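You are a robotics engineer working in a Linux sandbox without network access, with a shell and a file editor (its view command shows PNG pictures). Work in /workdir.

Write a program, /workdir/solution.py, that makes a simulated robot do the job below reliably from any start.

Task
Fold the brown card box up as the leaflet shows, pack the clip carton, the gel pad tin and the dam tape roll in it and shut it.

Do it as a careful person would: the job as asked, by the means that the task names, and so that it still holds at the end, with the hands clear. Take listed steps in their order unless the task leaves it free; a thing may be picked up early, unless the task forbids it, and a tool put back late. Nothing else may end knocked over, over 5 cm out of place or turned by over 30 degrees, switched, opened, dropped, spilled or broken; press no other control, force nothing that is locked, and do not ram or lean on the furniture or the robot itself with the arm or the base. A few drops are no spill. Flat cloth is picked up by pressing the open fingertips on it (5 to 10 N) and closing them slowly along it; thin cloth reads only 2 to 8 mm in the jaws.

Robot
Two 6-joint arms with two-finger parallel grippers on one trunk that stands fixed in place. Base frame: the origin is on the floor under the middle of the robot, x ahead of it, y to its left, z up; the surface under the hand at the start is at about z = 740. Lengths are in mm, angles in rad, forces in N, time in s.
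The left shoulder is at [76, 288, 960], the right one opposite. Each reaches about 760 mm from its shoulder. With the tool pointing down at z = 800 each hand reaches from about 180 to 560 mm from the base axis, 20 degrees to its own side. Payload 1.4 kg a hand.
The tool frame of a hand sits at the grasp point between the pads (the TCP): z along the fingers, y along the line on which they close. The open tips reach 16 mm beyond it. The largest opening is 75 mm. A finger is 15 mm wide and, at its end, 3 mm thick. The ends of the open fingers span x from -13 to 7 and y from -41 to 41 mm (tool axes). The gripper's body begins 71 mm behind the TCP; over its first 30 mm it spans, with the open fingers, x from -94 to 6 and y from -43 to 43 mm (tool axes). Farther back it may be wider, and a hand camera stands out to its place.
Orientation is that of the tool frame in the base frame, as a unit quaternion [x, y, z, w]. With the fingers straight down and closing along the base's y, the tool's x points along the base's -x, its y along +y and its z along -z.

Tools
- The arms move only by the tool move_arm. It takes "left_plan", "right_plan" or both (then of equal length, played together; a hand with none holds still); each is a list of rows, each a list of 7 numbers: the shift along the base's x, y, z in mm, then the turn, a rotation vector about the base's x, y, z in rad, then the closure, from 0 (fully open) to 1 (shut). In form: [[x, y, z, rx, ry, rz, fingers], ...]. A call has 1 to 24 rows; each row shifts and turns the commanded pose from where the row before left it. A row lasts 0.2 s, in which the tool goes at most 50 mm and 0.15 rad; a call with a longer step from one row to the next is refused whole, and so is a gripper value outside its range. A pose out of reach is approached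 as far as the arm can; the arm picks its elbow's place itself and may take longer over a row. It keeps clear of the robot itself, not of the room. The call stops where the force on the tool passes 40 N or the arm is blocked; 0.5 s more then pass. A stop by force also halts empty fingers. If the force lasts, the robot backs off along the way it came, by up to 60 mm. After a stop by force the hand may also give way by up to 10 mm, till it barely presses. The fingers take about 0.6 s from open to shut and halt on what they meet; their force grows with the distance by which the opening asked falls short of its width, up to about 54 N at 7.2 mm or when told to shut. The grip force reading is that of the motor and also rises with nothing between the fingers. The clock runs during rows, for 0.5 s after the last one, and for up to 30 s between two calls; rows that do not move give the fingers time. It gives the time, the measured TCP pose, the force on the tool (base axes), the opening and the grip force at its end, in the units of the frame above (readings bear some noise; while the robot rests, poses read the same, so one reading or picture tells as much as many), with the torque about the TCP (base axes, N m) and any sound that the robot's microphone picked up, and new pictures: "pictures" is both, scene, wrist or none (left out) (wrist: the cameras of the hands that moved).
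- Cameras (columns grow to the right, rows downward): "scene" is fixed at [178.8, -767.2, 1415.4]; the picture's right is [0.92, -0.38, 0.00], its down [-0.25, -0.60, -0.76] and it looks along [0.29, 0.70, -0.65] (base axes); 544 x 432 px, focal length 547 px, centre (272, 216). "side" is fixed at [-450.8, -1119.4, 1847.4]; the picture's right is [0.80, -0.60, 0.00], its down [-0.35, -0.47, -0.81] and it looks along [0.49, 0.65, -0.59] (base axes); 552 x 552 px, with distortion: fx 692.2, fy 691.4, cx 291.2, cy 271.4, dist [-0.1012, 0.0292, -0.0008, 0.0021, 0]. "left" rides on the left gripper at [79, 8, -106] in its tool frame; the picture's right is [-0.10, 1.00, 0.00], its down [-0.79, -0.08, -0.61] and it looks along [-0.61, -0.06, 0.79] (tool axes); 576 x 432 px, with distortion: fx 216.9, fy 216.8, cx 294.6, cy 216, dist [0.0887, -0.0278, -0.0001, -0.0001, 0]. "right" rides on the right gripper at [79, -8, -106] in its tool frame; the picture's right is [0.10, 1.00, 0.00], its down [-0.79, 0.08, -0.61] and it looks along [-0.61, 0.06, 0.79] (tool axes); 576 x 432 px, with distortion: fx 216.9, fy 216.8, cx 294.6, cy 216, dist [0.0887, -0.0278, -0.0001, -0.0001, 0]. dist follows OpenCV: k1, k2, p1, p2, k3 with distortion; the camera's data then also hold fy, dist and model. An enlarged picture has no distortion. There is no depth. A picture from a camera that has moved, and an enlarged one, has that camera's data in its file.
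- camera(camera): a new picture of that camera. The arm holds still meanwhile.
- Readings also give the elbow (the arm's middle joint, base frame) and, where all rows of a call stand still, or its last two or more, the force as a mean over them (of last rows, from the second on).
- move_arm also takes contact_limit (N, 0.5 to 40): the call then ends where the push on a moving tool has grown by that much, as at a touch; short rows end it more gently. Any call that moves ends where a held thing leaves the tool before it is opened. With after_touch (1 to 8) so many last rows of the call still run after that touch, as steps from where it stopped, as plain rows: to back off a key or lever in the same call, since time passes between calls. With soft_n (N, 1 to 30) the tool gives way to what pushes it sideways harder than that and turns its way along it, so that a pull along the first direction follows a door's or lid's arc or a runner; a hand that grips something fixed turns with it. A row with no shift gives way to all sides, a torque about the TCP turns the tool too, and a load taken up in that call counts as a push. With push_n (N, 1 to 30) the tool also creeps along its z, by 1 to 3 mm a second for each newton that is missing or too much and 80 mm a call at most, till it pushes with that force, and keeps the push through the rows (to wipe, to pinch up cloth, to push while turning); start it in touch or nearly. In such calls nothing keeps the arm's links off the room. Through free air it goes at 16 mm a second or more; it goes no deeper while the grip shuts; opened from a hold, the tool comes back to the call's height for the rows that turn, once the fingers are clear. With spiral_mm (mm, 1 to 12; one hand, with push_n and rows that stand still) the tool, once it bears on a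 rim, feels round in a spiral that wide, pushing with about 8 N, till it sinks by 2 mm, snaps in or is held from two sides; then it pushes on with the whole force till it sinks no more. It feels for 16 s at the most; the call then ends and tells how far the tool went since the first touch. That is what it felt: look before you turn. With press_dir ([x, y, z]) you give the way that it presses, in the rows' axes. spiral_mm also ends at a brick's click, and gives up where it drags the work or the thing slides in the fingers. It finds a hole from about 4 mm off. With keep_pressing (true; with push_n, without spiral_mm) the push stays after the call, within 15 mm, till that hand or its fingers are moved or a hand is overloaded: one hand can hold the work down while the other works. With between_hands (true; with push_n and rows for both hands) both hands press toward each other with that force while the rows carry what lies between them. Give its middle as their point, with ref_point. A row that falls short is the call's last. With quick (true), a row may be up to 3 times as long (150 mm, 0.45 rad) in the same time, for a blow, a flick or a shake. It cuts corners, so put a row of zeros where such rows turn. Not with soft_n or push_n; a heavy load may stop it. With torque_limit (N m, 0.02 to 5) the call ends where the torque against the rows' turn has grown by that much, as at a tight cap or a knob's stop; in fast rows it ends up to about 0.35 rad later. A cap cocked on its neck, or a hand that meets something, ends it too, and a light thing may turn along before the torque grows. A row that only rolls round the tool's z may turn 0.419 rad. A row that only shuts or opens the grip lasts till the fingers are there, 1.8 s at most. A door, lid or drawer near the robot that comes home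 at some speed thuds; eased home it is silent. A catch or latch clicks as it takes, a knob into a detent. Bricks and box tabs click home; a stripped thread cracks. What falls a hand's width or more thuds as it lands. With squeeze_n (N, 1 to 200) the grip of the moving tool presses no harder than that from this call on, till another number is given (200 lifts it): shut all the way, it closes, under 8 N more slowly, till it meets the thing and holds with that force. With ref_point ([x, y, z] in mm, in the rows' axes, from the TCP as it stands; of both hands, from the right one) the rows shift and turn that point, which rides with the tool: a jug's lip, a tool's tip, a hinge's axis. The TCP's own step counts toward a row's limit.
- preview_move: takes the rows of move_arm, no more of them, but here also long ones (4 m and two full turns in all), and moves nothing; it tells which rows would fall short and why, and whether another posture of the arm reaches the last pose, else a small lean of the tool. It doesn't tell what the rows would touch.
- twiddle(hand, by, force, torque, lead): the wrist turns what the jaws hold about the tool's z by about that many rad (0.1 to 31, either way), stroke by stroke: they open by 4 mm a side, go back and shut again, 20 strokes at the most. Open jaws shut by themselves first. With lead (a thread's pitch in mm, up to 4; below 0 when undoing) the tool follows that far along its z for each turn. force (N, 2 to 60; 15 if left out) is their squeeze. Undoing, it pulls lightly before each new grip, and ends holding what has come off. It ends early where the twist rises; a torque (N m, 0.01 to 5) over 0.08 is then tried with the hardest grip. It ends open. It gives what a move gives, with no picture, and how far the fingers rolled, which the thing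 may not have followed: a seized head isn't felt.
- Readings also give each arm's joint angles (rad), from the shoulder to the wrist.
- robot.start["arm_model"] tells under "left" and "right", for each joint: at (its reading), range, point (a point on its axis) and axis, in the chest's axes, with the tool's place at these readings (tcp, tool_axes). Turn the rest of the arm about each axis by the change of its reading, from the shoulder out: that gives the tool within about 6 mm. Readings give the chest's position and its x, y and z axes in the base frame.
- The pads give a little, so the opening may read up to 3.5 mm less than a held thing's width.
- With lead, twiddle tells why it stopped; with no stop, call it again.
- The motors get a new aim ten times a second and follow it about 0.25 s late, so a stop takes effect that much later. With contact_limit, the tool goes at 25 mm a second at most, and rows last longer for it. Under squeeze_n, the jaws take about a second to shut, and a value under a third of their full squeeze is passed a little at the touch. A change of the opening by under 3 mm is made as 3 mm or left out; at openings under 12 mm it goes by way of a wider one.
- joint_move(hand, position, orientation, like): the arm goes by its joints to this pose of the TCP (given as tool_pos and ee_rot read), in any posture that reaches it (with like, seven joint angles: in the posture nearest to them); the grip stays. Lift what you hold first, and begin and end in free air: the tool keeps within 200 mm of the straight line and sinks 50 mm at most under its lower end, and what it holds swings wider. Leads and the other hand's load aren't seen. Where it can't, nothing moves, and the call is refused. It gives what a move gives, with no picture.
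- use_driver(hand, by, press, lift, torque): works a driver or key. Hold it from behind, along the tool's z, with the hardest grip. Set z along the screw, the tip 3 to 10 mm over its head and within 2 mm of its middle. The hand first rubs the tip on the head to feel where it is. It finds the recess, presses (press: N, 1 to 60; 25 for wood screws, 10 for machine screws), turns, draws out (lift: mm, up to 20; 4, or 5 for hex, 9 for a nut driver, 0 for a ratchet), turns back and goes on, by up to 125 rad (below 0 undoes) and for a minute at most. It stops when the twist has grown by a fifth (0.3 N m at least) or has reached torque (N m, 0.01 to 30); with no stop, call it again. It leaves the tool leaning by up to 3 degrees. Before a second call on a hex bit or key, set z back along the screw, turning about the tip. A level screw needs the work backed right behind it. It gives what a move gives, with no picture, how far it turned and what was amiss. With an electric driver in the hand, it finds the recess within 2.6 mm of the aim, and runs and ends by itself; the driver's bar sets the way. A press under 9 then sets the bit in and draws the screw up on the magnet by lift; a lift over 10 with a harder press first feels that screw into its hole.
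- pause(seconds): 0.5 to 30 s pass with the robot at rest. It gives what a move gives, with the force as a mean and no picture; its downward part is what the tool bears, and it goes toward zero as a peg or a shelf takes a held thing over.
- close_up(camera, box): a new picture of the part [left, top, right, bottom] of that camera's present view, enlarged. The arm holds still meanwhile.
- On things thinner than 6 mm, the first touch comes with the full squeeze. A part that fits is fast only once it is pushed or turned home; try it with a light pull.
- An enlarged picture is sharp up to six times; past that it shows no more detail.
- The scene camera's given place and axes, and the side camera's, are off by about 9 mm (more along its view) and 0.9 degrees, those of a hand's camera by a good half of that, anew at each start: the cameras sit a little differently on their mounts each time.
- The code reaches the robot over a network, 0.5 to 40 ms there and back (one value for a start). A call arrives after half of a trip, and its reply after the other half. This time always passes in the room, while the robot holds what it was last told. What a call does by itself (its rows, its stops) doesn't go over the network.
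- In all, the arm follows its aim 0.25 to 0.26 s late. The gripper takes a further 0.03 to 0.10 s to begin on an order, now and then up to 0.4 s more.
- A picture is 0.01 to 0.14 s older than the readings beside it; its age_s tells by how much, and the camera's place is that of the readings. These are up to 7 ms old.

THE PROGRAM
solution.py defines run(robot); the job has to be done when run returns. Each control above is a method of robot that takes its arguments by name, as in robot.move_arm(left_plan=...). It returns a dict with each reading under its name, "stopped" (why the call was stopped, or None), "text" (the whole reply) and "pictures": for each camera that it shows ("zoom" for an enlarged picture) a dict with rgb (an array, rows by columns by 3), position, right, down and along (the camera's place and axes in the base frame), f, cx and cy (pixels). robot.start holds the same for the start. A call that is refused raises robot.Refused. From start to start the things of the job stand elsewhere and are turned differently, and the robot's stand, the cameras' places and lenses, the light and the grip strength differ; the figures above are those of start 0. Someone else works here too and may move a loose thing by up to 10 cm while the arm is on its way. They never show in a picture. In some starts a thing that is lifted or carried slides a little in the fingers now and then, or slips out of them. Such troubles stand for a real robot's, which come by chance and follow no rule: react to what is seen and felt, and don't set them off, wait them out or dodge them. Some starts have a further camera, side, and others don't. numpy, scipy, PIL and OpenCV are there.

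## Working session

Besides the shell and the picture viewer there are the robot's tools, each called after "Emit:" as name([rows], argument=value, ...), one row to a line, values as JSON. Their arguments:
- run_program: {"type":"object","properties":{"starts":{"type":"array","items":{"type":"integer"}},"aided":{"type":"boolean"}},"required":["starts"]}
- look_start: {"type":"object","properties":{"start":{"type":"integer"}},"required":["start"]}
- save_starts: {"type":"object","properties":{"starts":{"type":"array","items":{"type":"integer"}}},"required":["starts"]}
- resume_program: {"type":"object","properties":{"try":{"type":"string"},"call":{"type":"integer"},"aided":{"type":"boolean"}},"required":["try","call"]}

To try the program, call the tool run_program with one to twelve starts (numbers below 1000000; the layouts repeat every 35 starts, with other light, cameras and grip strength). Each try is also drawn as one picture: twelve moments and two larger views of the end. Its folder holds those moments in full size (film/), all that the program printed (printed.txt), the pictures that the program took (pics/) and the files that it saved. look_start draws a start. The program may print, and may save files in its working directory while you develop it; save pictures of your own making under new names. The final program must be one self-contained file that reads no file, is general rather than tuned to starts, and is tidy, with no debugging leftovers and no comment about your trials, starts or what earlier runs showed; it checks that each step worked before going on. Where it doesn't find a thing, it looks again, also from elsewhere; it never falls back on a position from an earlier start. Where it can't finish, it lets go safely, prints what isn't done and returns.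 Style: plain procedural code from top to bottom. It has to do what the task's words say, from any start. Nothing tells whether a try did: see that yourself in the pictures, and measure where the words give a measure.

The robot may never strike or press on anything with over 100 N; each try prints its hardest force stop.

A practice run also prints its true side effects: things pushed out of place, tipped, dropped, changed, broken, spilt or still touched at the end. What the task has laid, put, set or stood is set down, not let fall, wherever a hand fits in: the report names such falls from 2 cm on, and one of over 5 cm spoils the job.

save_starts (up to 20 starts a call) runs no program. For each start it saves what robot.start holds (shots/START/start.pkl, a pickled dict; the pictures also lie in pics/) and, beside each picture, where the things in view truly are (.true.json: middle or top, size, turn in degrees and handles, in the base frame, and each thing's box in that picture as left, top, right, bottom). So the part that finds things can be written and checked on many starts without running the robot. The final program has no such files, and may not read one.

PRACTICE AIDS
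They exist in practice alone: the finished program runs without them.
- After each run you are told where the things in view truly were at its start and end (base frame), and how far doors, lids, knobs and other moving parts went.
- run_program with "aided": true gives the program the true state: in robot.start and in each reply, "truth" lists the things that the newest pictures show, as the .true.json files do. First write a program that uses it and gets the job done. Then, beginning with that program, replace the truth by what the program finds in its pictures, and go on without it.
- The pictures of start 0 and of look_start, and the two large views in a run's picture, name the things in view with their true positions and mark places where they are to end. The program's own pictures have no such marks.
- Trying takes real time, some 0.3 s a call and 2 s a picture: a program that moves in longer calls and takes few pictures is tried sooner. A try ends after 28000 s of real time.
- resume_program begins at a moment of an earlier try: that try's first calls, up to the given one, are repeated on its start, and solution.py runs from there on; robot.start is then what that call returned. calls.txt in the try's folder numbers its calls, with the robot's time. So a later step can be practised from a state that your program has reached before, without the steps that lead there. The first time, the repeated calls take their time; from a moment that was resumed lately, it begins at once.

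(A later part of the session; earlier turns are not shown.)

```bash
cd /workdir && cat q5.py
```

```text
# ---------------------------------------------------------------- moving the box about

MIDDLE = vec(0, 56, 0)  # of the flat blank


def on_the_way(place, part):
    """The box so far along its way to a place (x, y, turn)."""
    box = S['box']
    first, last = box['p'] + box['R'] @ MIDDLE, vec(*place[:2], TABLE + 1.5) + about(UP, place[2]) @ MIDDLE
    R = about(UP, part * wrap(place[2] - heading(box['R'][:, 0]))) @ box['R']
    return dict(box, p=first + (last - first) * part - R @ MIDDLE, R=R)


def lies_at(place, reach, turn):
    return np.linalg.norm(S['box']['p'][:2] - place[:2]) < reach and abs(wrap(heading(S['box']['R'][:, 0]) - place[2])) < turn


def slide_blank(place):
    """Draw the flat blank towards a place with a fingertip of each hand, as far as one hold allows."""
    def spot(point, part):
        box = on_the_way(place, part)
        return box['p'] + box['R'] @ point + 3 * UP

    points = [vec(u, v, 0) for v in (-140, -95, -40, 10, 50, 95, 150, 210) for u in (-60, 0, 60)] + [vec(u, v, 0) for u in (-112, 112) for v in (-40, 40)]
    for share in (1, 0.7, 0.5, 0.3):
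        holds = {h: [] for h in HANDS}
        for h in HANDS:
            turns = [tool(b * SIDE[h], out, across * SIDE[h]) for b, out, across in ((0, -20, 25), (-50, -10, 20), (-60, 5, 15), (-40, -25, 35))]
            for point in points:
                path = [spot(point, part) for part in np.linspace(0, share, 4)]
                if min(p[0] for p in path) > S['edge'] + 15:
                    score, R = max(((min(ease(h, p - R @ TIP, R) for p in path), R) for R in turns), key=lambda pair: pair[0])
                    holds[h].append((score, point, R, np.array([balls(p - R @ TIP, R) for p in path])))
        pairs = [(min(a[0], b[0], gap_between(a[3], b[3]).min() / 50, np.linalg.norm(a[1] - b[1]) / 200,
                      (a[3][:, 0, 1] - b[3][:, 0, 1]).min() / 60), a, b) for a in holds['left'] for b in holds['right']]
        score, *chosen = max(pairs, key=lambda pair: pair[0], default=(0,))
        if score > 0.5:
            break
    else:
        raise Trouble('the blank lies out of the reach of both hands')
    point = {h: hold[1] for h, hold in zip(HANDS, chosen)}
    travel({h: way(spot(point[h], 0) + 10 * UP, hold[2], 1, at=TIP) for h, hold in zip(HANDS, chosen)})
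    move({h: [way(spot(point[h], 0)), way(force=-10 * UP)] for h in HANDS}, speed=40)
    pull = {h: 5 * unit(spot(point[h], share) - spot(point[h], 0.9 * share)) - 10 * UP for h in HANDS}
    move({h: [way(spot(point[h], part), force=pull[h]) for part in np.linspace(0, share, 9)[1:]] for h in HANDS}, speed=80)
    for _ in range(3):
        miss = {h: (spot(point[h], share) - place_of(h)) * [1, 1, 0] for h in HANDS}
        if max(map(np.linalg.norm, miss.values())) < 4:
            break
        move({h: way(force=S['arm'][h]['force'] + np.clip(0.3 * miss[h], -3, 3)) for h in HANDS})
    a, b = (place_of(h) for h in HANDS)
    R = about(UP, heading(a - b) - heading(point['left'] - point['right']))
    S['box'] = dict(flat_box(*((a + b - R @ (point['left'] + point['right'])) / 2)[:2], heading(R[:, 0])), angles=S['box']['angles'])
    move({h: [way(force=np.zeros(3)), way(tip + 80 * UP)] for h, tip in zip(HANDS, (a, b))})


def shift_by_side(place):
    """Take the box by a side wall and slide it towards a place, as far as one hold allows."""
    box = S['box']
    edges = (outline_points(box) - box['p']) @ box['R']
    holds = [(vec(u, v, 30), tool(bulge, 0, lean)) for u, name in ((-87, 'left side'), (87, 'right side')) if angle(name) > 70
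             for v in (-25, 0, 25) for bulge in (90, -90) for lean in range(-45, 46, 15)]
    holds = [(point, R) for point, R in holds if clearance(point, R, 34, edges[np.abs(edges[:, 0] - point[0]) > 9]) > 6]
    for share in (1, 0.7, 0.5, 0.3):
        boxes = [on_the_way(place, part) for part in np.linspace(0, share, 7)]
        checks = [(b['p'], b['R']) for b in boxes] + [(b['p'] + 110 * UP, b['R']) for b in (boxes[0], boxes[-1])]
        options = [(min(-3 * R[2, 2] - 1.5, *(ease(h, t + T @ point, T @ R) for t, T in checks)) - abs(point[1]) / 1000, h, point, R)
                   for h in HANDS for point, R in holds]
        score, hand, point, R = max(options, key=lambda option: option[0], default=[0] * 4)
        if score > 0.5:
            break
    else:
        raise Trouble('the box is out of reach')
    (p, turn), *poses = [(b['p'] + b['R'] @ point, b['R'] @ R) for b in boxes]
    travel({OTHER[hand]: parked(OTHER[hand]), hand: [way(p - 60 * turn[:, 2], turn, closure(34), at=np.zeros(3)), way(p)]})
    grip_card(hand)
    move({hand: [way(*pose, force=-2.5 * UP) for pose in poses]}, speed=100, turn=0.5)
    S['box'] = boxes[-1]
    let_go(hand, 26)


def grip_card(hand, least=0.8):
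    move({hand: way(grip=1)}, hold=4, squeeze_n=200)
    if not least < S['reply'][hand + '_width'] < least + 8:
        raise Trouble(f'the {hand} hand missed the card')


def on_front(box):
    """Where the right hand holds the front wall. It leans less than a tilted tray."""
    return pose_on(box, 'base', vec(24, -65.5, 35), np.eye(3))[0], box['R'] @ about([-1, 0, 0], 0.6 * box['angles'][0]) @ tool(0, -42)


def hold_front(place):
    """The right hand takes the tray by its front wall, sets it level, slides it to a place and holds it down there."""
    box = S['box']
    if 'right' not in S['busy']:
        p, R = on_front(box)
        travel({'right': way(p - 45 * R[:, 2], R, closure(44), at=np.zeros(3))})
        settle('right', within=2)
        move({'right': way(p)}, speed=60)
        grip_card('right', 5)
        S['busy'].add('right')
    level = [changed(box, base=tilt) for tilt in np.linspace(angle('base'), 0, 5)[1:]] * int(angle('base') > 3)
    S['box'] = changed(on_the_way(place, 1), base=0)
    move({'right': [way(*on_front(b)) for b in level] + [way(force=-3 * UP), way(*on_front(S['box'])), way(force=-12 * UP)]}, speed=80, turn=0.5)


def shift_by_front(place):
    hold_front(place)
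    let_go('right')


# ---------------------------------------------------------------- moves about a crease

def work_at(name):
    """Take a panel's crease as the origin of `local`. Gives the hand on that panel's side, then the other."""
    _, point, axis, _ = PANELS[name]
    along = S['box']['R'] @ [*axis, 0]
    out = np.cross(UP, along)
    along = along * np.sign(along[0])
    S['origin'], S['axes'] = S['box']['p'] + S['box']['R'] @ [*point, 0], np.column_stack([out, along, UP])
    return ('left', 'right') if out[1] > 0 else ('right', 'left')


def local(p=None, R=None, grip=None, force=None, at=None, seconds=0):
    """A way point in the crease's axes: out along the flat panel, along the crease away from the robot, and up."""
    axes = S['axes']
    mirror = vec(1, np.sign(np.linalg.det(axes)), 1)
    return way(None if p is None else S['origin'] + axes @ p, None if R is None else axes @ R * mirror, grip,
               None if force is None else axes @ force, None if at is None else at * mirror, seconds)


def local_place(hand):
    return (place_of(hand, S['arm'][hand]['at']) - S['origin']) @ S['axes']


def polar(radius, degrees, along=0):
    return vec(radius * np.cos(np.radians(degrees)), along, radius * np.sin(np.radians(degrees)))


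def pad_corner(R, opening):
    """In the tool's axes, the lowest point of the pad's end on the finger that lies inside the crease."""
    return vec(6 * np.clip(-R[2, 0] / 0.1, -1, 1), -np.sign(R[0, 1]) * opening / 2, 16)


def hold_down(hand, place, opening):
    """Press the card onto the table with both fingertips."""
    travel({hand: local(place + 12 * UP, tool(0, -40), closure(opening), at=TIP)})
    move({hand: [local(place + 4 * UP), local(force=-18 * UP)]}, speed=40)


def let_set():
    """Keep a crease bent for a while, so that it springs back less."""
    S['reply'] = S['robot'].pause(seconds=7)


# ---------------------------------------------------------------- folding

def pry_up(name):
    """Raise a flat panel's edge: one fingertip bears just inside the crease, the other nips the edge and rolls over it."""
    hand = work_at(name)[0]
    width, along = (47.2, 0) if name == 'inner wall' else (49.5, 25)
    R, opening, spot = tool(90, 4, -18), width + 13, vec(-7.5, along, 1.5)
    travel({hand: local(spot + 7.5 * UP, R, closure(opening), at=pad_corner(R, opening))})
    settle(hand)
    move({hand: [local(spot), local(force=-20 * UP)]}, speed=30)
    move({hand: local(grip=1)}, hold=6, squeeze_n=12)
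    move({hand: local(spot, tool(90, -38, -18), at=pad_corner(R, S['reply'][hand + '_width']))}, turn=0.4, hold=12)
    move({hand: local(spot, tool(90, -22, -18))}, turn=0.4)
    move({hand: local(spot, grip=closure(70), at=pad_corner(R, 70), force=-3 * UP, seconds=0.8)}, squeeze_n=200)
    S['box'] = changed(S['box'], **{name: 17})
    lift_off(hand)


def push_over(name):
    """Get a fingertip under a raised side wall and bend it far over, while the other hand holds the base down."""
    def pushing(degrees, force):
        radius = 49.5 * np.interp(degrees, [30, 110], [0.77, 0.68])
        return local(polar(radius, degrees - 7, 25), tool(90, np.interp(degrees, [50, 160], [50, 15])), force=polar(force, degrees + 90))

    (hand, holder), top, force = work_at(name), 160, 2.5
    travel({hand: local([61.5, 25, 8], tool(90, 50), 1, at=TIP)})
    hold_down(holder, vec(-112, 25, 0), 20)
    move({hand: [pushing(a, np.interp(a, [20, 60], [0, force])) for a in (17, 32, 47, 62)]}, speed=40)
    for aim in (80, 100, 120, 136, 150, top, top):
        move({hand: pushing(aim, force + 0.3)}, speed=40)
        short = aim - 7 - heading(local_place(hand)[::2])
        force = np.clip(force + 0.15 * short, 1, 10)
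        if aim == top and abs(short) < 3:
            break
    let_set()
    move({hand: [pushing(a, 0) for a in np.linspace(top, 80, 5)] + [local([60, 25, 90])]}, speed=60)
    S['box'] = changed(S['box'], **{name: 89})
    lift_off(holder)


def fold_ear(name):
    """Take an ear by its faces from above and turn it well past the right angle, while the other hand holds the blank down."""
    s, end = np.sign(PANELS[name][3][0])
    hand, holder = work_at('back wall' if end > 0 else 'front wall')
    box, side, point, now, top, options = S['box'], PANELS[name][0], vec(119 * s, 112 * end, 0), angle(name), 153 if s < 0 else 163, []

    def turned(degrees, R):
        return pose_on(changed(box, **{name: degrees, side: max(angle(side), 88)}), name, point, R)

    for face in (1, -1):
        for lean in (0, -12, 12, -24, 24):
            for first in (0, 8, 16):
                R = about(UP, lean) @ frame([-s, 0, 0], [0, 0, face])
                poses = [turned(degrees, R) for degrees in np.linspace(now + first, top, 10)]
                score = min(ease(hand, p + lift * UP, turn) for p, turn in poses for lift in (0, 70))
                options.append((score - first / 100 - abs(lean) / 100, R, first, poses))
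    _, R, first, ((_, turn), *poses) = max(options, key=lambda option: option[0])
    p = pose_on(changed(box, **{name: now + first}), name, point, R)[0]
    hold_down(holder, vec(-215, 25, 0), 60)
    travel({hand: [way(p + 50 * UP, turn, closure(44), at=np.zeros(3)), way(p)]})
    settle(hand)
    grip_card(hand)
    move({hand: [way(*pose) for pose in poses]}, turn=0.6, hold=3)
    let_set()
    move({hand: [way(*turned(degrees, R)) for degrees in np.linspace(top, 94, 5)[1:]]}, turn=0.6)
    S['box'] = changed(box, **{name: 90})
    let_go(hand, 24, 50)
    lift_off(holder)


def roll_front(name):
    """Raise the front wall and roll the inner wall over the ears, while the other hand holds the box by a side wall.

    The inner finger first draws along the inner wall as it presses, so that the wall's top bends.
    It then eases the front wall off the free side, which the top can so press upright by its ear."""
    def on_side(degrees):
        return pose_on(changed(S['box'], left_side=degrees), 'left side', vec(-112.5, 24, 0), about([0, -1, 0], 90) @ tool(-90, 0, 30))

    def fork(x, z, lean, opening, inward, down):
        R = tool(90, lean)
        return local([x, 0, z], R, closure(opening), vec(-inward, 0, -down), vec(0, -np.sign(R[0, 1]) * opening / 2, 16))

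    hand, holder = work_at('front wall')
    p, R = on_side(min(angle('left side'), 82))
    travel({hand: local([114, 0, 6], tool(90, 50), 1, at=TIP), holder: [way(p - 75 * R[:, 2], R, closure(36), at=np.zeros(3)), way(p)]})
    settle(holder)
    grip_card(holder)
    move({holder: way(force=-14 * UP)})
    move({hand: [local([94, 0, 6]), fork(83, 28, 50, 0, 1, -1), fork(66, 46, 50, 0, 1, -1), fork(40, 56, 50, 0, 1.5, -1), fork(19, 56, 50, 0, 2, 0)]}, speed=40)
    move({holder: way(*on_side(90.5))})
    move({hand: fork(0, 55, 48, 0, 3.5, 0)}, speed=30)
    S['origin'] = S['origin'] + np.clip(local_place(hand)[0] - 2.5, -8, 4) * S['axes'][:, 0]
    move({hand: [fork(-6, 70, 45, 18, 2.5, 0), fork(-14, 68, 42, 26, 2.5, 2.5)]}, speed=30)
    down = 4.5
    for x, z, lean, opening in ((-21, 63, 33, 32), (-25, 59, 27, 35)):
        move({hand: fork(x, z, lean, opening, 2, down)}, speed=30, slipping=2)
        down = np.clip(down + 0.3 * (local_place(hand)[2] - z), 0, 8)
    reach = -local_place(hand)[0]
    for x, z, lean, opening, inward in ((9 - reach, 55, 22, reach + 12, -1), (8 - reach, 48, 14, reach + 12, -1), (7 - reach, 39, 5, reach + 8, -0.5),
                                        (-22, 28, 0, 29, 1), (-21, 16, 0, 25, 2), (-19, 9, 0, 21, 2.5)):
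        move({hand: fork(x, z, lean, opening, inward, down)}, speed=30, slipping=2)
        down = np.clip(down + 0.3 * (local_place(hand)[2] - z), -2, 8)
    move({hand: fork(-7, 9, 0, 8, 2, 1) | dict(grip=1)}, hold=8, slipping=2)
    move({hand: way()}, hold=8, squeeze_n=8)
    move({hand: way(place_of(hand) - 3 * UP, force=-12 * UP, at=TIP)}, hold=6, slipping=2)
    move({hand: way(grip=closure(20), force=-3 * UP, seconds=1.2)}, slipping=2)
    S['box'] = changed(S['box'], front_wall=90, wall_top=78, inner_wall=101, left_side=90, right_side=90, left_front_ear=90, right_front_ear=90)
    let_go(hand, 30, 90)
    let_go(holder, 30, 80)


def press_tabs(name):
    """Press on the rolled wall's top until its tabs have clicked into the base."""
    hand = work_at('front wall')[0]
    travel({hand: local([-3.5, 0, 56], tool(160), 1, at=TIP)})
    settle(hand)
    move({hand: local([-3.5, 0, 50])}, speed=20)
    for force in (8, 15, 22, 26):
        move({hand: way(force=-force * UP)}, hold=4)
        if S['clicks'] >= 2 and force > 20:
            S['locked'], S['box'] = True, changed(S['box'], front_wall=90, wall_top=90, inner_wall=90)
            break
    lift_off(hand)


def raise_back(name):
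    """Bend the back wall square to the base: the lid is held flat while the tray is rocked up onto the wall."""
    def pushing(degrees, force, radius=146):
        return local(polar(radius, 164 - degrees), tool(90, np.interp(degrees, [0, 90], [-58, -34])), 1, polar(-force, 170 - degrees), TIP)

    holder, hand = work_at(name)
    travel({holder: local([64, 0, 12], tool(180, 40), closure(20), at=TIP), hand: pushing(0, 0, 156)})
    move({holder: [local([64, 0, 4]), local(force=-18 * UP)]}, speed=40)
    move({hand: [pushing(0, 0), pushing(0, 4)]}, speed=30)
    move({hand: [pushing(degrees, 5) for degrees in np.linspace(5, 92, 13)]}, speed=60)
    let_set()
    move({hand: [pushing(degrees, 3) for degrees in np.linspace(85, 48, 6)] + [pushing(46, 0, 180)]}, speed=60)
    S['box'] = changed(S['box'], base=38, back_wall=38)
    lift_off(holder)


def take_from_end(p, R, opening):
    """The left hand takes a part of the raised lid by its faces."""
    travel({'left': way(p - 45 * R[:, 2], R, closure(opening), at=np.zeros(3))})
    settle('left', within=2)
    move({'left': way(p)}, speed=60)
    grip_card('left')


def fold_wing(name):
    """Take a wing from the lid's end and turn it well past the right angle, while the tray is held."""
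    box, s, top = S['box'], np.sign(PANELS[name][3][0][0]), 153
    point, R = vec(116 * s, 220, 0), about(UP, -10 * s) @ frame([0, -1, 0], [0, 0, -s])
    wall, lid, now = angle('back wall'), angle('lid'), angle(name)
    first = max(now, 25) if s < 0 else now

    def turned(degrees):
        part = np.clip((degrees - first) / 90, 0, 1)
        return pose_on(changed(box, back_wall=wall + 12 * part, lid=lid + 8 * part, **{name: degrees}), name, point, R)

    take_from_end(turned(now)[0], turned(first)[1], 56)
    move({'left': [way(*turned(degrees)) for degrees in np.linspace(first, top, 12)]}, turn=0.6)
    let_set()
    S['box'] = changed(box, **{name: 90})
    move({'left': [way(*turned(degrees)) for degrees in np.linspace(top, 94, 5)[1:]] + [way(*pose_on(S['box'], name, point, R))]}, turn=0.6)
    let_go('left', 30)


def fold_flap(name):
    """Take the flap and turn it over while the lid is lowered onto the table, which bears the strain."""
    box, top = S['box'], 112
    point, R = vec(0, 278, 0), about(UP, 30) @ frame([0, -1, 0], [0, 0, -1])
    wall, lid, now = angle('back wall'), angle('lid'), angle(name)

    def turned(part, flap):
        return pose_on(changed(box, base=wall * part, lid=lid + (15 - lid) * part, lid_flap=flap), name, point, R)

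    take_from_end(*turned(0, now), 50)
    move({'left': [way(*turned(part, now + (top - now) * part)) for part in np.linspace(0, 1, 10)[1:]]}, speed=80, turn=0.5)
    let_set()
    move({'left': [way(*turned(part, top * (0.6 + 0.4 * part))) for part in np.linspace(1, 0, 7)[1:]]}, speed=80, turn=0.5)
    S['box'] = changed(box, lid_flap=0.6 * top)
    let_go('left', 30)


def behind_lid(wall, lid, force=None):
    """The way point of a hand with one fingertip on the lid and the other behind the back wall."""
    tip = polar(49.3, wall) + polar(58, wall + lid) + polar(2, wall + lid - 90)
    across = tip - polar(36, wall) - polar(2.5, wall - 90)
    R, opening = tool(90, min(66, 180 - heading(across[::2]))), np.linalg.norm(across) * (wall > 60)
    return local(tip + [0, 66, 0], R, closure(opening), force, vec(0, np.sign(R[2, 1]) * opening / 2, 16))


def before_flap(lid, flap, off=0):
    return polar(49.3, 90) + polar(127.9, 90 + lid) + polar(24, 90 + lid + flap) + polar(2 + off, lid + flap, 54)


def shut_lid(name):
    """One hand bends the back wall and the lid over, while the other holds the box down and then tucks the flap in."""
    (behind, ahead), flap, force = work_at('back wall'), angle('lid flap'), 2.5
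    travel({ahead: local([-100, 87, 58], tool(90, -50), 1, at=TIP), behind: dict(behind_lid(50, 0), p=local([170, 66, 55])['p'])})
    settle(ahead, behind)
    move({ahead: [local([-100, 87, 49]), local(force=-9 * UP)]}, speed=30)
    move({behind: [behind_lid(wall, lid, polar(push, wall + lid + 90)) for wall, lid, push in ((38, 0, 0), (55, 0, 0.3), (72, 2, 0.8), (90, 6, 1.5))]}, speed=60)
    for lid in (20, 34, 48, 59, 59, 59):
        aim = behind_lid(90, lid, polar(force, 190 + lid))
        move({behind: aim}, speed=40)
        short = (aim['p'] - place_of(behind, aim['at'])) @ S['axes'] @ polar(1, 180 + lid)
        if lid == 59 and abs(short) < 1.5:
            break
        force = np.clip(force + 0.25 * short, 1, 7)
    move({behind: local(force=force * vec(-0.3, 0, -1))})
    move({ahead: [local(force=np.zeros(3)), local([-106, 87, 58]), local([-175, 87, 75]), local(before_flap(60, flap, 30), tool(90, -58)),
                  local(before_flap(60, flap, 8))]}, speed=80)
    pushes = [(degrees, (degrees - flap) / 12) for degrees in np.linspace(flap, 112, 4)]
    move({ahead: [local(before_flap(60, degrees), force=vec(push, 0, 0)) for degrees, push in pushes],
          behind: [local(force=vec(-0.7 * push - 0.3 * force, 0, -force)) for _, push in pushes]}, speed=30, hold=3)
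    move({ahead: [local(before_flap(lid, 108)) for lid in (68, 76)], behind: [behind_lid(90, lid) for lid in (68, 76)]}, speed=20, hold=3)
    move({ahead: [local(force=np.zeros(3)), local([-170, 54, 75]), local([-150, 0, 115])], behind: local(force=vec(-1.5, 0, -4))}, speed=60)
    move({ahead: [local([-129, 0, 100], tool(90, -20)), local([-129, 0, 66])]})
    move({ahead: local([-129, 0, 50], force=-6 * UP), behind: behind_lid(90, 89, vec(-1, 0, -2))}, speed=20)
    let_set()
    S['box'] = changed(S['box'], back_wall=90, lid=89, lid_flap=90, left_lid_wing=90, right_lid_wing=90)
    move({behind: [local(force=np.zeros(3)), local([-30, 66, 110])]})
    lift_off(ahead)
```

```bash
cd /workdir && cat q2.py q3.py
```

```text
# ---------------------------------------------------------------- the blank

def mirrored(outline):
    return [(-x, y) for x, y in outline[::-1]]


def whole(half):
    return half + mirrored(half)


def blank_panels():
    """Each panel's parent, a point and the axis of its crease, and its outline when flat (x to the right, y to the lid)."""
    panels = {
        'base': (None, None, None, whole([(86.5, -69), (86.5, 69)])),
        'front wall': ('base', (0, -69), (-1, 0), whole([(88, -118), (88, -69)])),
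        'wall top': ('front wall', (0, -118), (-1, 0), whole([(84.3, -125), (84.3, -118)])),
        'inner wall': ('wall top', (0, -125), (-1, 0),
                       whole([(31, -172.2), (31, -175.2), (65, -175.2), (65, -172.2), (81, -172.2), (81, -125)])),
        'back wall': ('base', (0, 69), (1, 0), whole([(86.7, 69), (86.7, 118.3)])),
        'lid': ('back wall', (0, 118.3), (1, 0), whole([(82, 118.3), (82, 246.2)])),
        'lid flap': ('lid', (0, 246.2), (1, 0), whole([(77, 246.2), (65.5, 288)]))}
    for s, name, turn in ((1, 'right', list), (-1, 'left', mirrored)):
        panels[name + ' side'] = ('base', (86.5 * s, 0), (0, -s), turn([(86.5, -66.8), (136, -66.8), (136, 66.8), (86.5, 66.8)]))
        panels[name + ' front ear'] = (name + ' side', (0, -65.6), (-1, 0),
                                       turn([(90, -65.6), (90, -125.5), (124.5, -125.5), (134, -105.5), (134, -65.6)]))
        panels[name + ' back ear'] = (name + ' side', (0, 65.7), (1, 0),
                                      turn([(90, 65.7), (134, 65.7), (134, 102.5), (124.5, 123), (90, 123)]))
        panels[name + ' lid wing'] = ('lid', (82 * s, 0), (0, -s),
                                      turn([(82, 125.5), (89, 127), (99, 133), (108, 144), (117, 159), (123.5, 170.5), (123.5, 225), (82, 240.9)]))
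    return panels


def within(outline, x, y):
    outline = np.asarray(outline, float)
    inside = np.zeros(np.shape(x), bool)
    for (x0, y0), (x1, y1) in zip(outline, np.roll(outline, -1, 0)):
        if y0 != y1:
            inside ^= ((y0 > y) != (y1 > y)) & (x < x0 + (y - y0) * (x1 - x0) / (y1 - y0))
    return inside


def edge_points():
    """Points along the panels' edges: panel, place, outward direction, and whether the edge is a crease."""
    slot = [(29.3, -65.2), (29.3, -60.3), (66, -60.3), (66, -65.2)]
    rows = []
    for i, outline in [*enumerate(p[3] for p in PANELS.values()), (0, slot), (0, mirrored(slot))]:
        outline = np.array(outline, float)
        for a, b in zip(outline, np.roll(outline, -1, 0)):
            count, along = int(np.linalg.norm(b - a) / 4), unit(b - a)
            rows += [[i, *(a + (b - a) * (k + 0.5) / count), along[1], -along[0]] for k in range(count)]
    rows = np.array(rows)
    beyond = (rows[:, 1:3] + 0.4 * rows[:, 3:5]).T
    crease = np.any([within(p[3], *beyond) & (rows[:, 0] != i) for i, p in enumerate(PANELS.values())], 0)
    return rows[:, 0].astype(int), rows[:, 1:3], rows[:, 3:5], crease


PANELS = blank_panels()
INDEX = {name: i for i, name in enumerate(PANELS)}
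EDGE_PANEL, EDGE_PLACE, EDGE_OUT, EDGE_CREASE = edge_points()


def flat_box(x, y, yaw):
    return dict(p=vec(x, y, TABLE + 1.5), R=about(UP, yaw), angles=np.zeros(len(PANELS)))  # the base's own angle is its tilt


def panel_frames(box):
    """For each panel the turn and the shift that take its flat coordinates to the base frame."""
    tilt, crease = about([-1, 0, 0], box['angles'][0]), vec(0, 69, 0)
    turns, shifts = [box['R'] @ tilt], [box['p'] + box['R'] @ (crease - tilt @ crease)]
    for degrees, (parent, point, axis, _) in list(zip(box['angles'], PANELS.values()))[1:]:
        R, t = turns[INDEX[parent]], shifts[INDEX[parent]]
        fold, point = about([*axis, 0], degrees), vec(*point, 0)
        turns.append(R @ fold)
        shifts.append(t + R @ (point - fold @ point))
    return np.array(turns), np.array(shifts)


def changed(box, **angles):
    new = dict(box, angles=box['angles'].copy())
    for name, degrees in angles.items():
        new['angles'][INDEX[name.replace('_', ' ')]] = degrees
    return new


def angle(name):
    return S['box']['angles'][INDEX[name]]


def pose_on(box, name, point, R):
    """Where a point and axes of the flat blank lie on their panel."""
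    turn, shift = (part[INDEX[name]] for part in panel_frames(box))
    return shift + turn @ point, turn @ R


def outline_points(box):
    """Points along all the panels' edges, as they are folded."""
    turns, shifts = panel_frames(box)
    return shifts[EDGE_PANEL] + np.einsum('nij,nj->ni', turns[EDGE_PANEL, :, :2], EDGE_PLACE)


# ---------------------------------------------------------------- cameras

def project(cam, points):
    d = (np.asarray(points, float) - cam['position']) @ cam['axes']
    depth = np.maximum(d[..., 2], 1e-3)
    x, y = np.clip(d[..., 0] / depth, -1.9, 1.9), np.clip(d[..., 1] / depth, -1.9, 1.9)
    k1, k2, p1, p2, k3 = cam['dist']
    r2 = np.minimum(x * x + y * y, cam['r2'])
    scale = 1 + k1 * r2 + k2 * r2 ** 2 + k3 * r2 ** 3
    x, y = x * scale + 2 * p1 * x * y + p2 * (r2 + 2 * x * x), y * scale + p1 * (r2 + 2 * y * y) + 2 * p2 * x * y
    return np.stack([x, y], -1) * cam['focal'] + cam['centre']


def camera_of(picture):
    axes = Rotation.from_matrix(np.column_stack([picture['right'], picture['down'], picture['along']])).as_matrix()
    height, width = picture['rgb'].shape[:2]
    return dict(rgb=picture['rgb'], position=np.array(picture['position'], float), axes=axes, size=vec(width, height),
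                focal=vec(picture['f'], picture.get('fy') or picture['f']), centre=vec(picture['cx'], picture['cy']),
                dist=np.zeros(5) if picture.get('dist') is None else picture['dist'],
                r2=1.1 * (width ** 2 + height ** 2) / (2 * picture['f']) ** 2)


def nudged(cam, change):
    return dict(cam, position=cam['position'] + change[:3], axes=rot(change[3:6]) @ cam['axes'])


def hand_view(hand, picture):
    """A hand camera's picture with the camera in the tool's axes, and the joints' readings."""
    cam, (p, R) = camera_of(picture), read_pose(hand)
    return dict(cam, position=R.T @ (cam['position'] - p), axes=R.T @ cam['axes'], hand=hand, joints=read_joints(hand))


def in_base(view, cal=None):
    """The camera of a hand's view, placed in the base frame by the calibration."""
    cal = S['cal'][view['hand']] if cal is None else cal
    cam, (p, R) = nudged(view, cal[11:]), true_pose(view['hand'], view['joints'], cal)
    return dict(cam, position=p + R @ cam['position'], axes=R @ cam['axes'])


def pick(image, pixels, order=1):
    return map_coordinates(image, [pixels[..., 1] - 0.5, pixels[..., 0] - 0.5], order=order, mode='nearest')


def in_picture(cam, pixels, border=4):
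    return ((pixels > border) & (pixels < cam['size'] - border)).all(-1)


def brownness(rgb):
    """Red over blue: high on card, low on the table and the robot, whatever the shade."""
    rgb = cv2.GaussianBlur(rgb.astype(np.float32), (0, 0), 0.8) + 12
    return np.log(rgb[..., 0] / rgb[..., 2])


def card_mask(rgb):
    """+1 on card, -1 on bright things of other colours, 0 on dark ones."""
    brown, bright = brownness(rgb), cv2.blur(rgb.max(2), (3, 3)) > 70
    level = cv2.threshold(np.uint8(np.clip(brown[bright], -0.2, 0.8) * 200 + 40), 0, 255, cv2.THRESH_OTSU)[0] / 200 - 0.2
    return np.where(brown > level, 1, -1).astype(np.float32) * bright


def top_view(cam, image, z, step):
    """An image of the camera laid onto the plane at height z, rows along x and columns along y."""
    x, y = np.meshgrid(np.arange(0, 950, step), np.arange(-700, 700, step), indexing='ij')
    pixels = project(cam, np.stack([x, y, np.full(x.shape, z)], -1))
    uv = np.float32(pixels - 0.5)
    return cv2.remap(image, uv[..., 0], uv[..., 1], cv2.INTER_LINEAR), in_picture(cam, pixels, 1)


def search_box(cam, box):
    """The box's place and turn, by its outline anywhere on the table, and how well that matches (up to 1)."""
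    step, half, eye = 4, 85, cam['position']
    image, seen = top_view(cam, card_mask(cam['rgb']), TABLE + 3, step)
    image = np.pad(image * seen, half)
    best = (-1,)
    for yaw in range(-180, 180, 3):
        shape = np.zeros((2 * half + 1,) * 2, np.uint8)
        for turn, shift, panel in zip(*panel_frames(dict(box, R=about(UP, yaw))), PANELS.values()):
            rays = shift + np.array(panel[3]) @ turn[:, :2].T - eye
            corners = (eye + rays * (TABLE + 3 - eye[2]) / rays[:, 2:] - box['p']) / step + half
            cv2.fillPoly(shape, [np.int32(corners[:, 1::-1] * 16)], 1, shift=4)
        template = np.float32(2.0 * shape - cv2.dilate(shape, np.ones((11, 11))))
        score = cv2.matchTemplate(image, template, cv2.TM_CCORR) / np.abs(template).sum()
        i, j = np.unravel_index(score.argmax(), score.shape)
        best = max(best, (score[i, j], i * step, j * step - 700, yaw))
    return dict(flat_box(*best[1:]), angles=box['angles']), best[0]


def flat_edges(box):
    """The cut edges on the upper face of the flat blank: points and outward directions."""
    cut = ~EDGE_CREASE
    return (np.c_[EDGE_PLACE[cut], np.full(cut.sum(), 1.5)] @ box['R'].T + box['p'],
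            np.c_[EDGE_OUT[cut], np.zeros(cut.sum())] @ box['R'].T)


def align_roughly(cam, box, reach):
    """Turn the camera, by up to `reach` degrees, so that the flat blank's outline has card inside and none outside."""
    points, out = flat_edges(box)
    mask = cv2.GaussianBlur(card_mask(cam['rgb']), (0, 0), 1.5)
    pairs = np.stack([points - 6 * out, points + 6 * out])[:, ::3]
    best, turn = -1e9, np.zeros(3)
    for span in (reach, reach / 3):
        centre = turn
        for step in np.stack(np.meshgrid(*[np.linspace(-span, span, n) for n in (11, 11, 5)]), -1).reshape(-1, 3):
            pixels = project(nudged(cam, np.r_[0, 0, 0, cam['axes'] @ np.radians(centre + step)]), pairs)
            values = pick(mask, pixels, 0) * in_picture(cam, pixels).all(0)
            if (values[0] - values[1]).sum() > best:
                best, turn = (values[0] - values[1]).sum(), centre + step
    return nudged(cam, np.r_[0, 0, 0, cam['axes'] @ np.radians(turn)])


def align(cam, box, reaches=(14, 8, 5, 3, 3)):
    """Move the camera so that the flat blank's outline lies on the picture's edges. Gives it and the count of points that fit."""
    points, out = flat_edges(box)
    rgb = cam['rgb'].astype(np.float32)
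    card = cv2.GaussianBlur(rgb[..., 0] - rgb[..., 2], (0, 0), 0.7)
    robot = cv2.dilate(cv2.morphologyEx(np.uint8(rgb.max(2) < 70), cv2.MORPH_OPEN, np.ones((5, 5))), np.ones((7, 7)))
    change, fitting = np.zeros(6), 0
    for reach in reaches:
        now = nudged(cam, change)
        pixels = project(now, points)
        along = project(now, points + np.cross(UP, out)) - pixels
        normal = along[:, ::-1] * [-1, 1] / (np.linalg.norm(along, axis=1)[:, None] + 1e-9)
        offsets = np.arange(-reach - 1, reach + 1.1, 0.5)
        line = pixels[:, None] + normal[:, None] * offsets[:, None]
        profile = pick(card, line)
        drop, offsets = (profile[:, :-4] - profile[:, 4:]) * (1 - pick(robot, line[:, 2:-2], 0)), offsets[2:-2]
        k = np.clip((drop * np.exp(-0.5 * (offsets / reach) ** 2)).argmax(1), 1, len(offsets) - 2)
        a, b, c = (drop[np.arange(len(k)), k + i] for i in (-1, 0, 1))
        found = pixels + normal * (offsets[k] + np.clip(0.25 * (a - c) / np.minimum(a - 2 * b + c, -1e-6), -0.5, 0.5))[:, None]
        ok = in_picture(cam, pixels) & (b > 12) & (a > 0) & (c > 0)
        if ok.sum() < 30:
            return cam, 0
        fit = least_squares(lambda v: np.r_[((project(nudged(cam, v), points[ok]) - found[ok]) * normal[ok]).sum(1), v / ([30] * 3 + [0.1] * 3)],
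                            change, loss='cauchy', f_scale=reach / 6, x_scale=[1] * 3 + [0.005] * 3, max_nfev=15)
        change, fitting = fit.x, int((np.abs(fit.fun[:-6]) < 0.7).sum())
    return nudged(cam, change), fitting


# ---------------------------------------------------------------- calibration

TIP_MARKS = np.array([[5.5, -38.65, 14.5], [5.5, 38.65, 14.5]])  # the open fingers' corners that stand out in their camera
CAL_SPREAD = np.r_[[0.008] * 3, [0.04] * 3, [4] * 3, [0.006] * 2, [6] * 3, [0.006] * 3]  # joints' zeros, arm's foot, camera's mount


def find_tips(view):
    """The pixels of the two open fingers' ends, or None against a dark ground."""
    grey, found = view['rgb'].astype(np.float32).mean(2), []
    for mark in TIP_MARKS:
        pixel = project(view, mark)
        along, corner = unit(pixel - project(view, mark * [0, 1.04, 0] - [0, 0, 10])), np.int32(pixel) - 32
        patch = cv2.resize(grey[corner[1]:corner[1] + 84, corner[0]:corner[0] + 64], None, fx=4, fy=4, interpolation=cv2.INTER_CUBIC)
        dark = np.percentile(patch, 4)
        labels = cv2.connectedComponents(np.uint8(patch < dark + 30))[1]
        if not labels[-1].any():
            return None
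        points = np.argwhere(labels == np.bincount(labels[-1][labels[-1] > 0]).argmax())[:, ::-1]
        x, y = points[(points @ along).argmax()]
        if y < 24 or not 20 <= x < patch.shape[1] - 20:
            return None
        light = np.percentile(patch[y - 24:y + 12, x - 20:x + 20], 65)
        labels = cv2.connectedComponents(np.uint8(patch < (dark + light) / 2 + 3))[1]
        if light < dark + 55 or not labels[y, x]:
            return None
        points = np.argwhere(labels == labels[y, x])[:, ::-1]
        far = points @ along
        end = points[far > far.max() - 12].mean(0)
        found.append((end + along * (far.max() - end @ along) + 0.5) / 4 + corner)
    return np.array(found)


def calibration_errors(values):
    """Misfits of both arms' calibration and the blank's spots to all that the hand cameras have seen."""
    cal, spots = dict(zip(HANDS, values[:34].reshape(2, 17))), values[34:].reshape(-1, 3)
    errors = [cal[h] / CAL_SPREAD for h in HANDS] + [(spots - S['spots']).ravel() / 1000]
    for view, spot, position, axes in S['views']:
        cam, box = in_base(view, cal[view['hand']]), flat_box(*spots[spot])
        errors.append((cam['position'] + 150 * cam['axes'][:, 2] - box['p'] - box['R'] @ (position + 150 * axes[:, 2])) / 0.7)
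        errors.append(cv2.Rodrigues(cam['axes'] @ (box['R'] @ axes).T)[0].ravel() / 0.0025)
    for h in HANDS:
        if S['tips'][h]:
            seen = np.median([tips for _, tips in S['tips'][h]], 0)
            errors.append((project(nudged(S['tips'][h][0][0], cal[h][11:]), TIP_MARKS) - seen).ravel() / 0.3)
    return np.concatenate(errors)


def learn_from(hand, picture, rough):
    """Fit the flat blank in a hand's picture, and improve the calibration and the blank's place by it."""
    view, box = hand_view(hand, picture), S['box']
    tips = find_tips(view) if S['arm'][hand]['grip'] == 0 else None
    if tips is not None:
        S['tips'][hand].append((dict(view, rgb=None), tips))
    cam, fitting = align(align_roughly(in_base(view), box, rough), box)
    if fitting < 110:
        return False
    S['views'].append((dict(view, rgb=None), len(S['spots']) - 1, box['R'].T @ (cam['position'] - box['p']), box['R'].T @ cam['axes']))
    recalibrate()
    return True


def recalibrate():
    values = np.r_[S['cal']['left'], S['cal']['right'], np.ravel(S['spots'])]
    steps = np.r_[CAL_SPREAD, CAL_SPREAD, np.ones(len(values) - 34)] / 100
    slopes = None
    for _ in range(4):
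        errors = calibration_errors(values)
        if slopes is None:
            slopes = np.column_stack([calibration_errors(values + step) - errors for step in np.diag(steps)])
            weights = np.ones(len(errors))
        else:
            weights = (1 + (errors / 3) ** 2) ** -0.5
        values = values - steps * np.linalg.lstsq(slopes * weights[:, None], errors * weights, rcond=None)[0]
    for h, cal in zip(HANDS, values[:34].reshape(2, 17)):
        arm = S['arm'][h]
        q, S['cal'][h] = joints_for(h, arm['p'], arm['R']), cal
        arm['p'], arm['R'] = true_pose(h, q)
    S['spots'] = list(values[34:].reshape(-1, 3))
    S['box'] = flat_box(*S['spots'][-1])


def viewing_poses(hand, count):
    """Poses of the fingertips from which the hand's camera sees much of the blank, with the joints as unlike as can be."""
    s, points = SIDE[hand], flat_edges(S['box'])[0][::4]
    lens, poses = S['lens'][hand], []
    for x, y, z, lean, pitch, roll in np.stack(np.meshgrid([310, 390, 470], [-60, 40, 140, 240], [815, 870], [-10, 20, 45], [-25, 5], [-65, -20, 25, 70]), -1).reshape(-1, 6):
        R = about([-s, 0, 0], lean) @ about([0, 1, 0], pitch) @ about(UP, roll * s) @ DOWN
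        p = vec(x, y * s, z) - R @ TIP
        if margin(hand, p, R) > 0.2 and min((p + R @ [100, 0, -120])[0], (p + R @ [-44, 0, -200])[0]) > 220:
            pixels = project(dict(lens, position=p + R @ lens['position'], axes=R @ lens['axes']), points)
            clear = in_picture(lens, pixels, 10) & (pixels[:, 1] < 190 + 0.6 * np.abs(pixels[:, 0] - 290))
            poses.append((clear.mean(), p + R @ TIP, R, joints_for(hand, p, R)))
    poses = sorted(poses, key=lambda pose: -pose[0])[:max(40, len(poses) // 3)]
    chosen = poses[:1]
    while len(chosen) < count:
        chosen.append(max(poses, key=lambda pose: min(np.linalg.norm(pose[3] - c[3]) for c in chosen)))
    return [pose[1:3] for pose in chosen]


# ---------------------------------------------------------------- room for the hands

BALLS = np.array([[0, 0, 5, 12], [-12, 0, -25, 22], [-30, 0, -52, 33], [-44, 0, -125, 64], [85, 0, -115, 22], [-44, 0, -175, 44]], float)


def balls(p, R):
    """The middles of balls that cover a hand with its TCP at p."""
    return p + BALLS[:, :3] @ R.T


def gap_between(a, b):
    return (np.linalg.norm(a[..., :, None, :] - b[..., None, :, :], axis=-1) - BALLS[:, 3:] - BALLS[:, 3]).min((-1, -2))


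def ease(hand, p, R):
    """Above 0 where a pose of the TCP is in reach and clear of the robot's body, 1 where it is well so."""
    return min(margin(hand, p, R) / 0.3, ((balls(p, R)[:, 0] - BALLS[:, 3]).min() - 150) / 40, 1.0)


def clearance(p, R, opening, points):
    """About how far the nearest of some points is from the fingers, the body and the camera of a hand."""
    x, y, z = ((points - p) @ R).T
    y, up = np.abs(y), 16 - z
    finger = np.max([x - 6, (-6 - 0.6 * up - x) * 0.86, -up, up - 87, opening / 2 - y, y - opening / 2 - 3 - 0.22 * up], 0)
    body = np.max([x - 8, -100 - x, y - 46, 78 - up, up - 220], 0)
    camera = np.max([x - 102, -x, y - 22, np.abs(up - 128) - 24], 0)
    return min(finger.min(), body.min(), camera.min())


def tool(bulge=0, out=0, across=0):
    """Tool axes: fingers down, their slanted edges towards the heading `bulge`, the wrist leant along the first and the second axis."""
    return about([0, 1, 0], out) @ about([-1, 0, 0], across) @ about(UP, bulge) @ DOWN


def closure(opening):
    return 1 - opening / 75


def between(hand, first, last, parts):
    """Poses of the fingertips on the straight line between two, turned as the joints can follow."""
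    ends = [joints_for(hand, p - R @ TIP, R) for p, R in (first, last)]
    if ends[0] is None or ends[1] is None:
        raise Trouble(f'the {hand} hand does not reach {np.round(last[0])}')
    return [(first[0] + (last[0] - first[0]) * u, true_pose(hand, ends[0] + (ends[1] - ends[0]) * u)[1]) for u in parts]


def travel(ways, **options):
    """Take hands to their first way points over the top of the box, then along the rest."""
    points, legs = outline_points(S['box']), {}
    for h, path in ways.items():
        first, *rest = path if isinstance(path, list) else [path]
        arm = S['arm'][h]
        here, there = arm['p'] + arm['R'] @ TIP, first['p'] + first['R'] @ (TIP - first['at'])
        aside = np.linalg.norm(points[:, None, :2] - np.linspace(here, there, 12)[:, :2], axis=2).min(1)
        top = max((points[:, 2] - np.maximum(aside - 90, 0)).max() + 35, TABLE + 80)
        here[2], there[2] = max(here[2], top), max(there[2], top)
        poses = between(h, (here, arm['R']), (there, first['R']), (0.25, 0.5, 0.75)) + [(there, first['R'])]
        legs[h] = [way(here, force=np.zeros(3), at=TIP), *(way(*pose, first['grip']) for pose in poses), first, *rest]
    move(legs, **options)


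def parked(hand):
    return way(np.multiply(POSTS[0], [1, SIDE[hand], 1]), DOWN, 0, np.zeros(3), TIP)


def lift_off(hand):
    move({hand: [way(force=np.zeros(3)), way(place_of(hand) + 90 * UP, at=TIP)]})


def let_go(hand, opening=34, back=60):
    """Open the fingers and draw them back along themselves."""
    arm = S['arm'][hand]
    move({hand: [way(force=np.zeros(3)), way(grip=closure(opening), seconds=0.8), way(arm['p'] - back * arm['R'][:, 2], at=np.zeros(3))]},
         squeeze_n=200)
    S['busy'].discard(hand)


def back_off():
    """After a mishap: both hands let go, draw back, and get their commands in step again."""
    S['busy'].clear()
    for h in HANDS:
        p, R = read_pose(h)
        slack = np.clip(p - S['arm'][h]['sent'][0], -28, 28)
        grip = closure(min(S['reply'][h + '_width'] + 24, 75))
        away = (UP - R[:, 2]) * np.clip((TABLE + 200 - p[2]) / 8, 0, 9)
        rows = [[*map(float, slack), 0.0, 0.0, 0.0, S['arm'][h]['grip']]] + [[0.0] * 6 + [grip]] * 5 + [[*map(float, away), 0.0, 0.0, 0.0, grip]] * 5
        S['reply'] = S['robot'].move_arm(**{h + '_plan': rows}, squeeze_n=200)
        S['arm'][h]['grip'] = grip
        resync(h)
```

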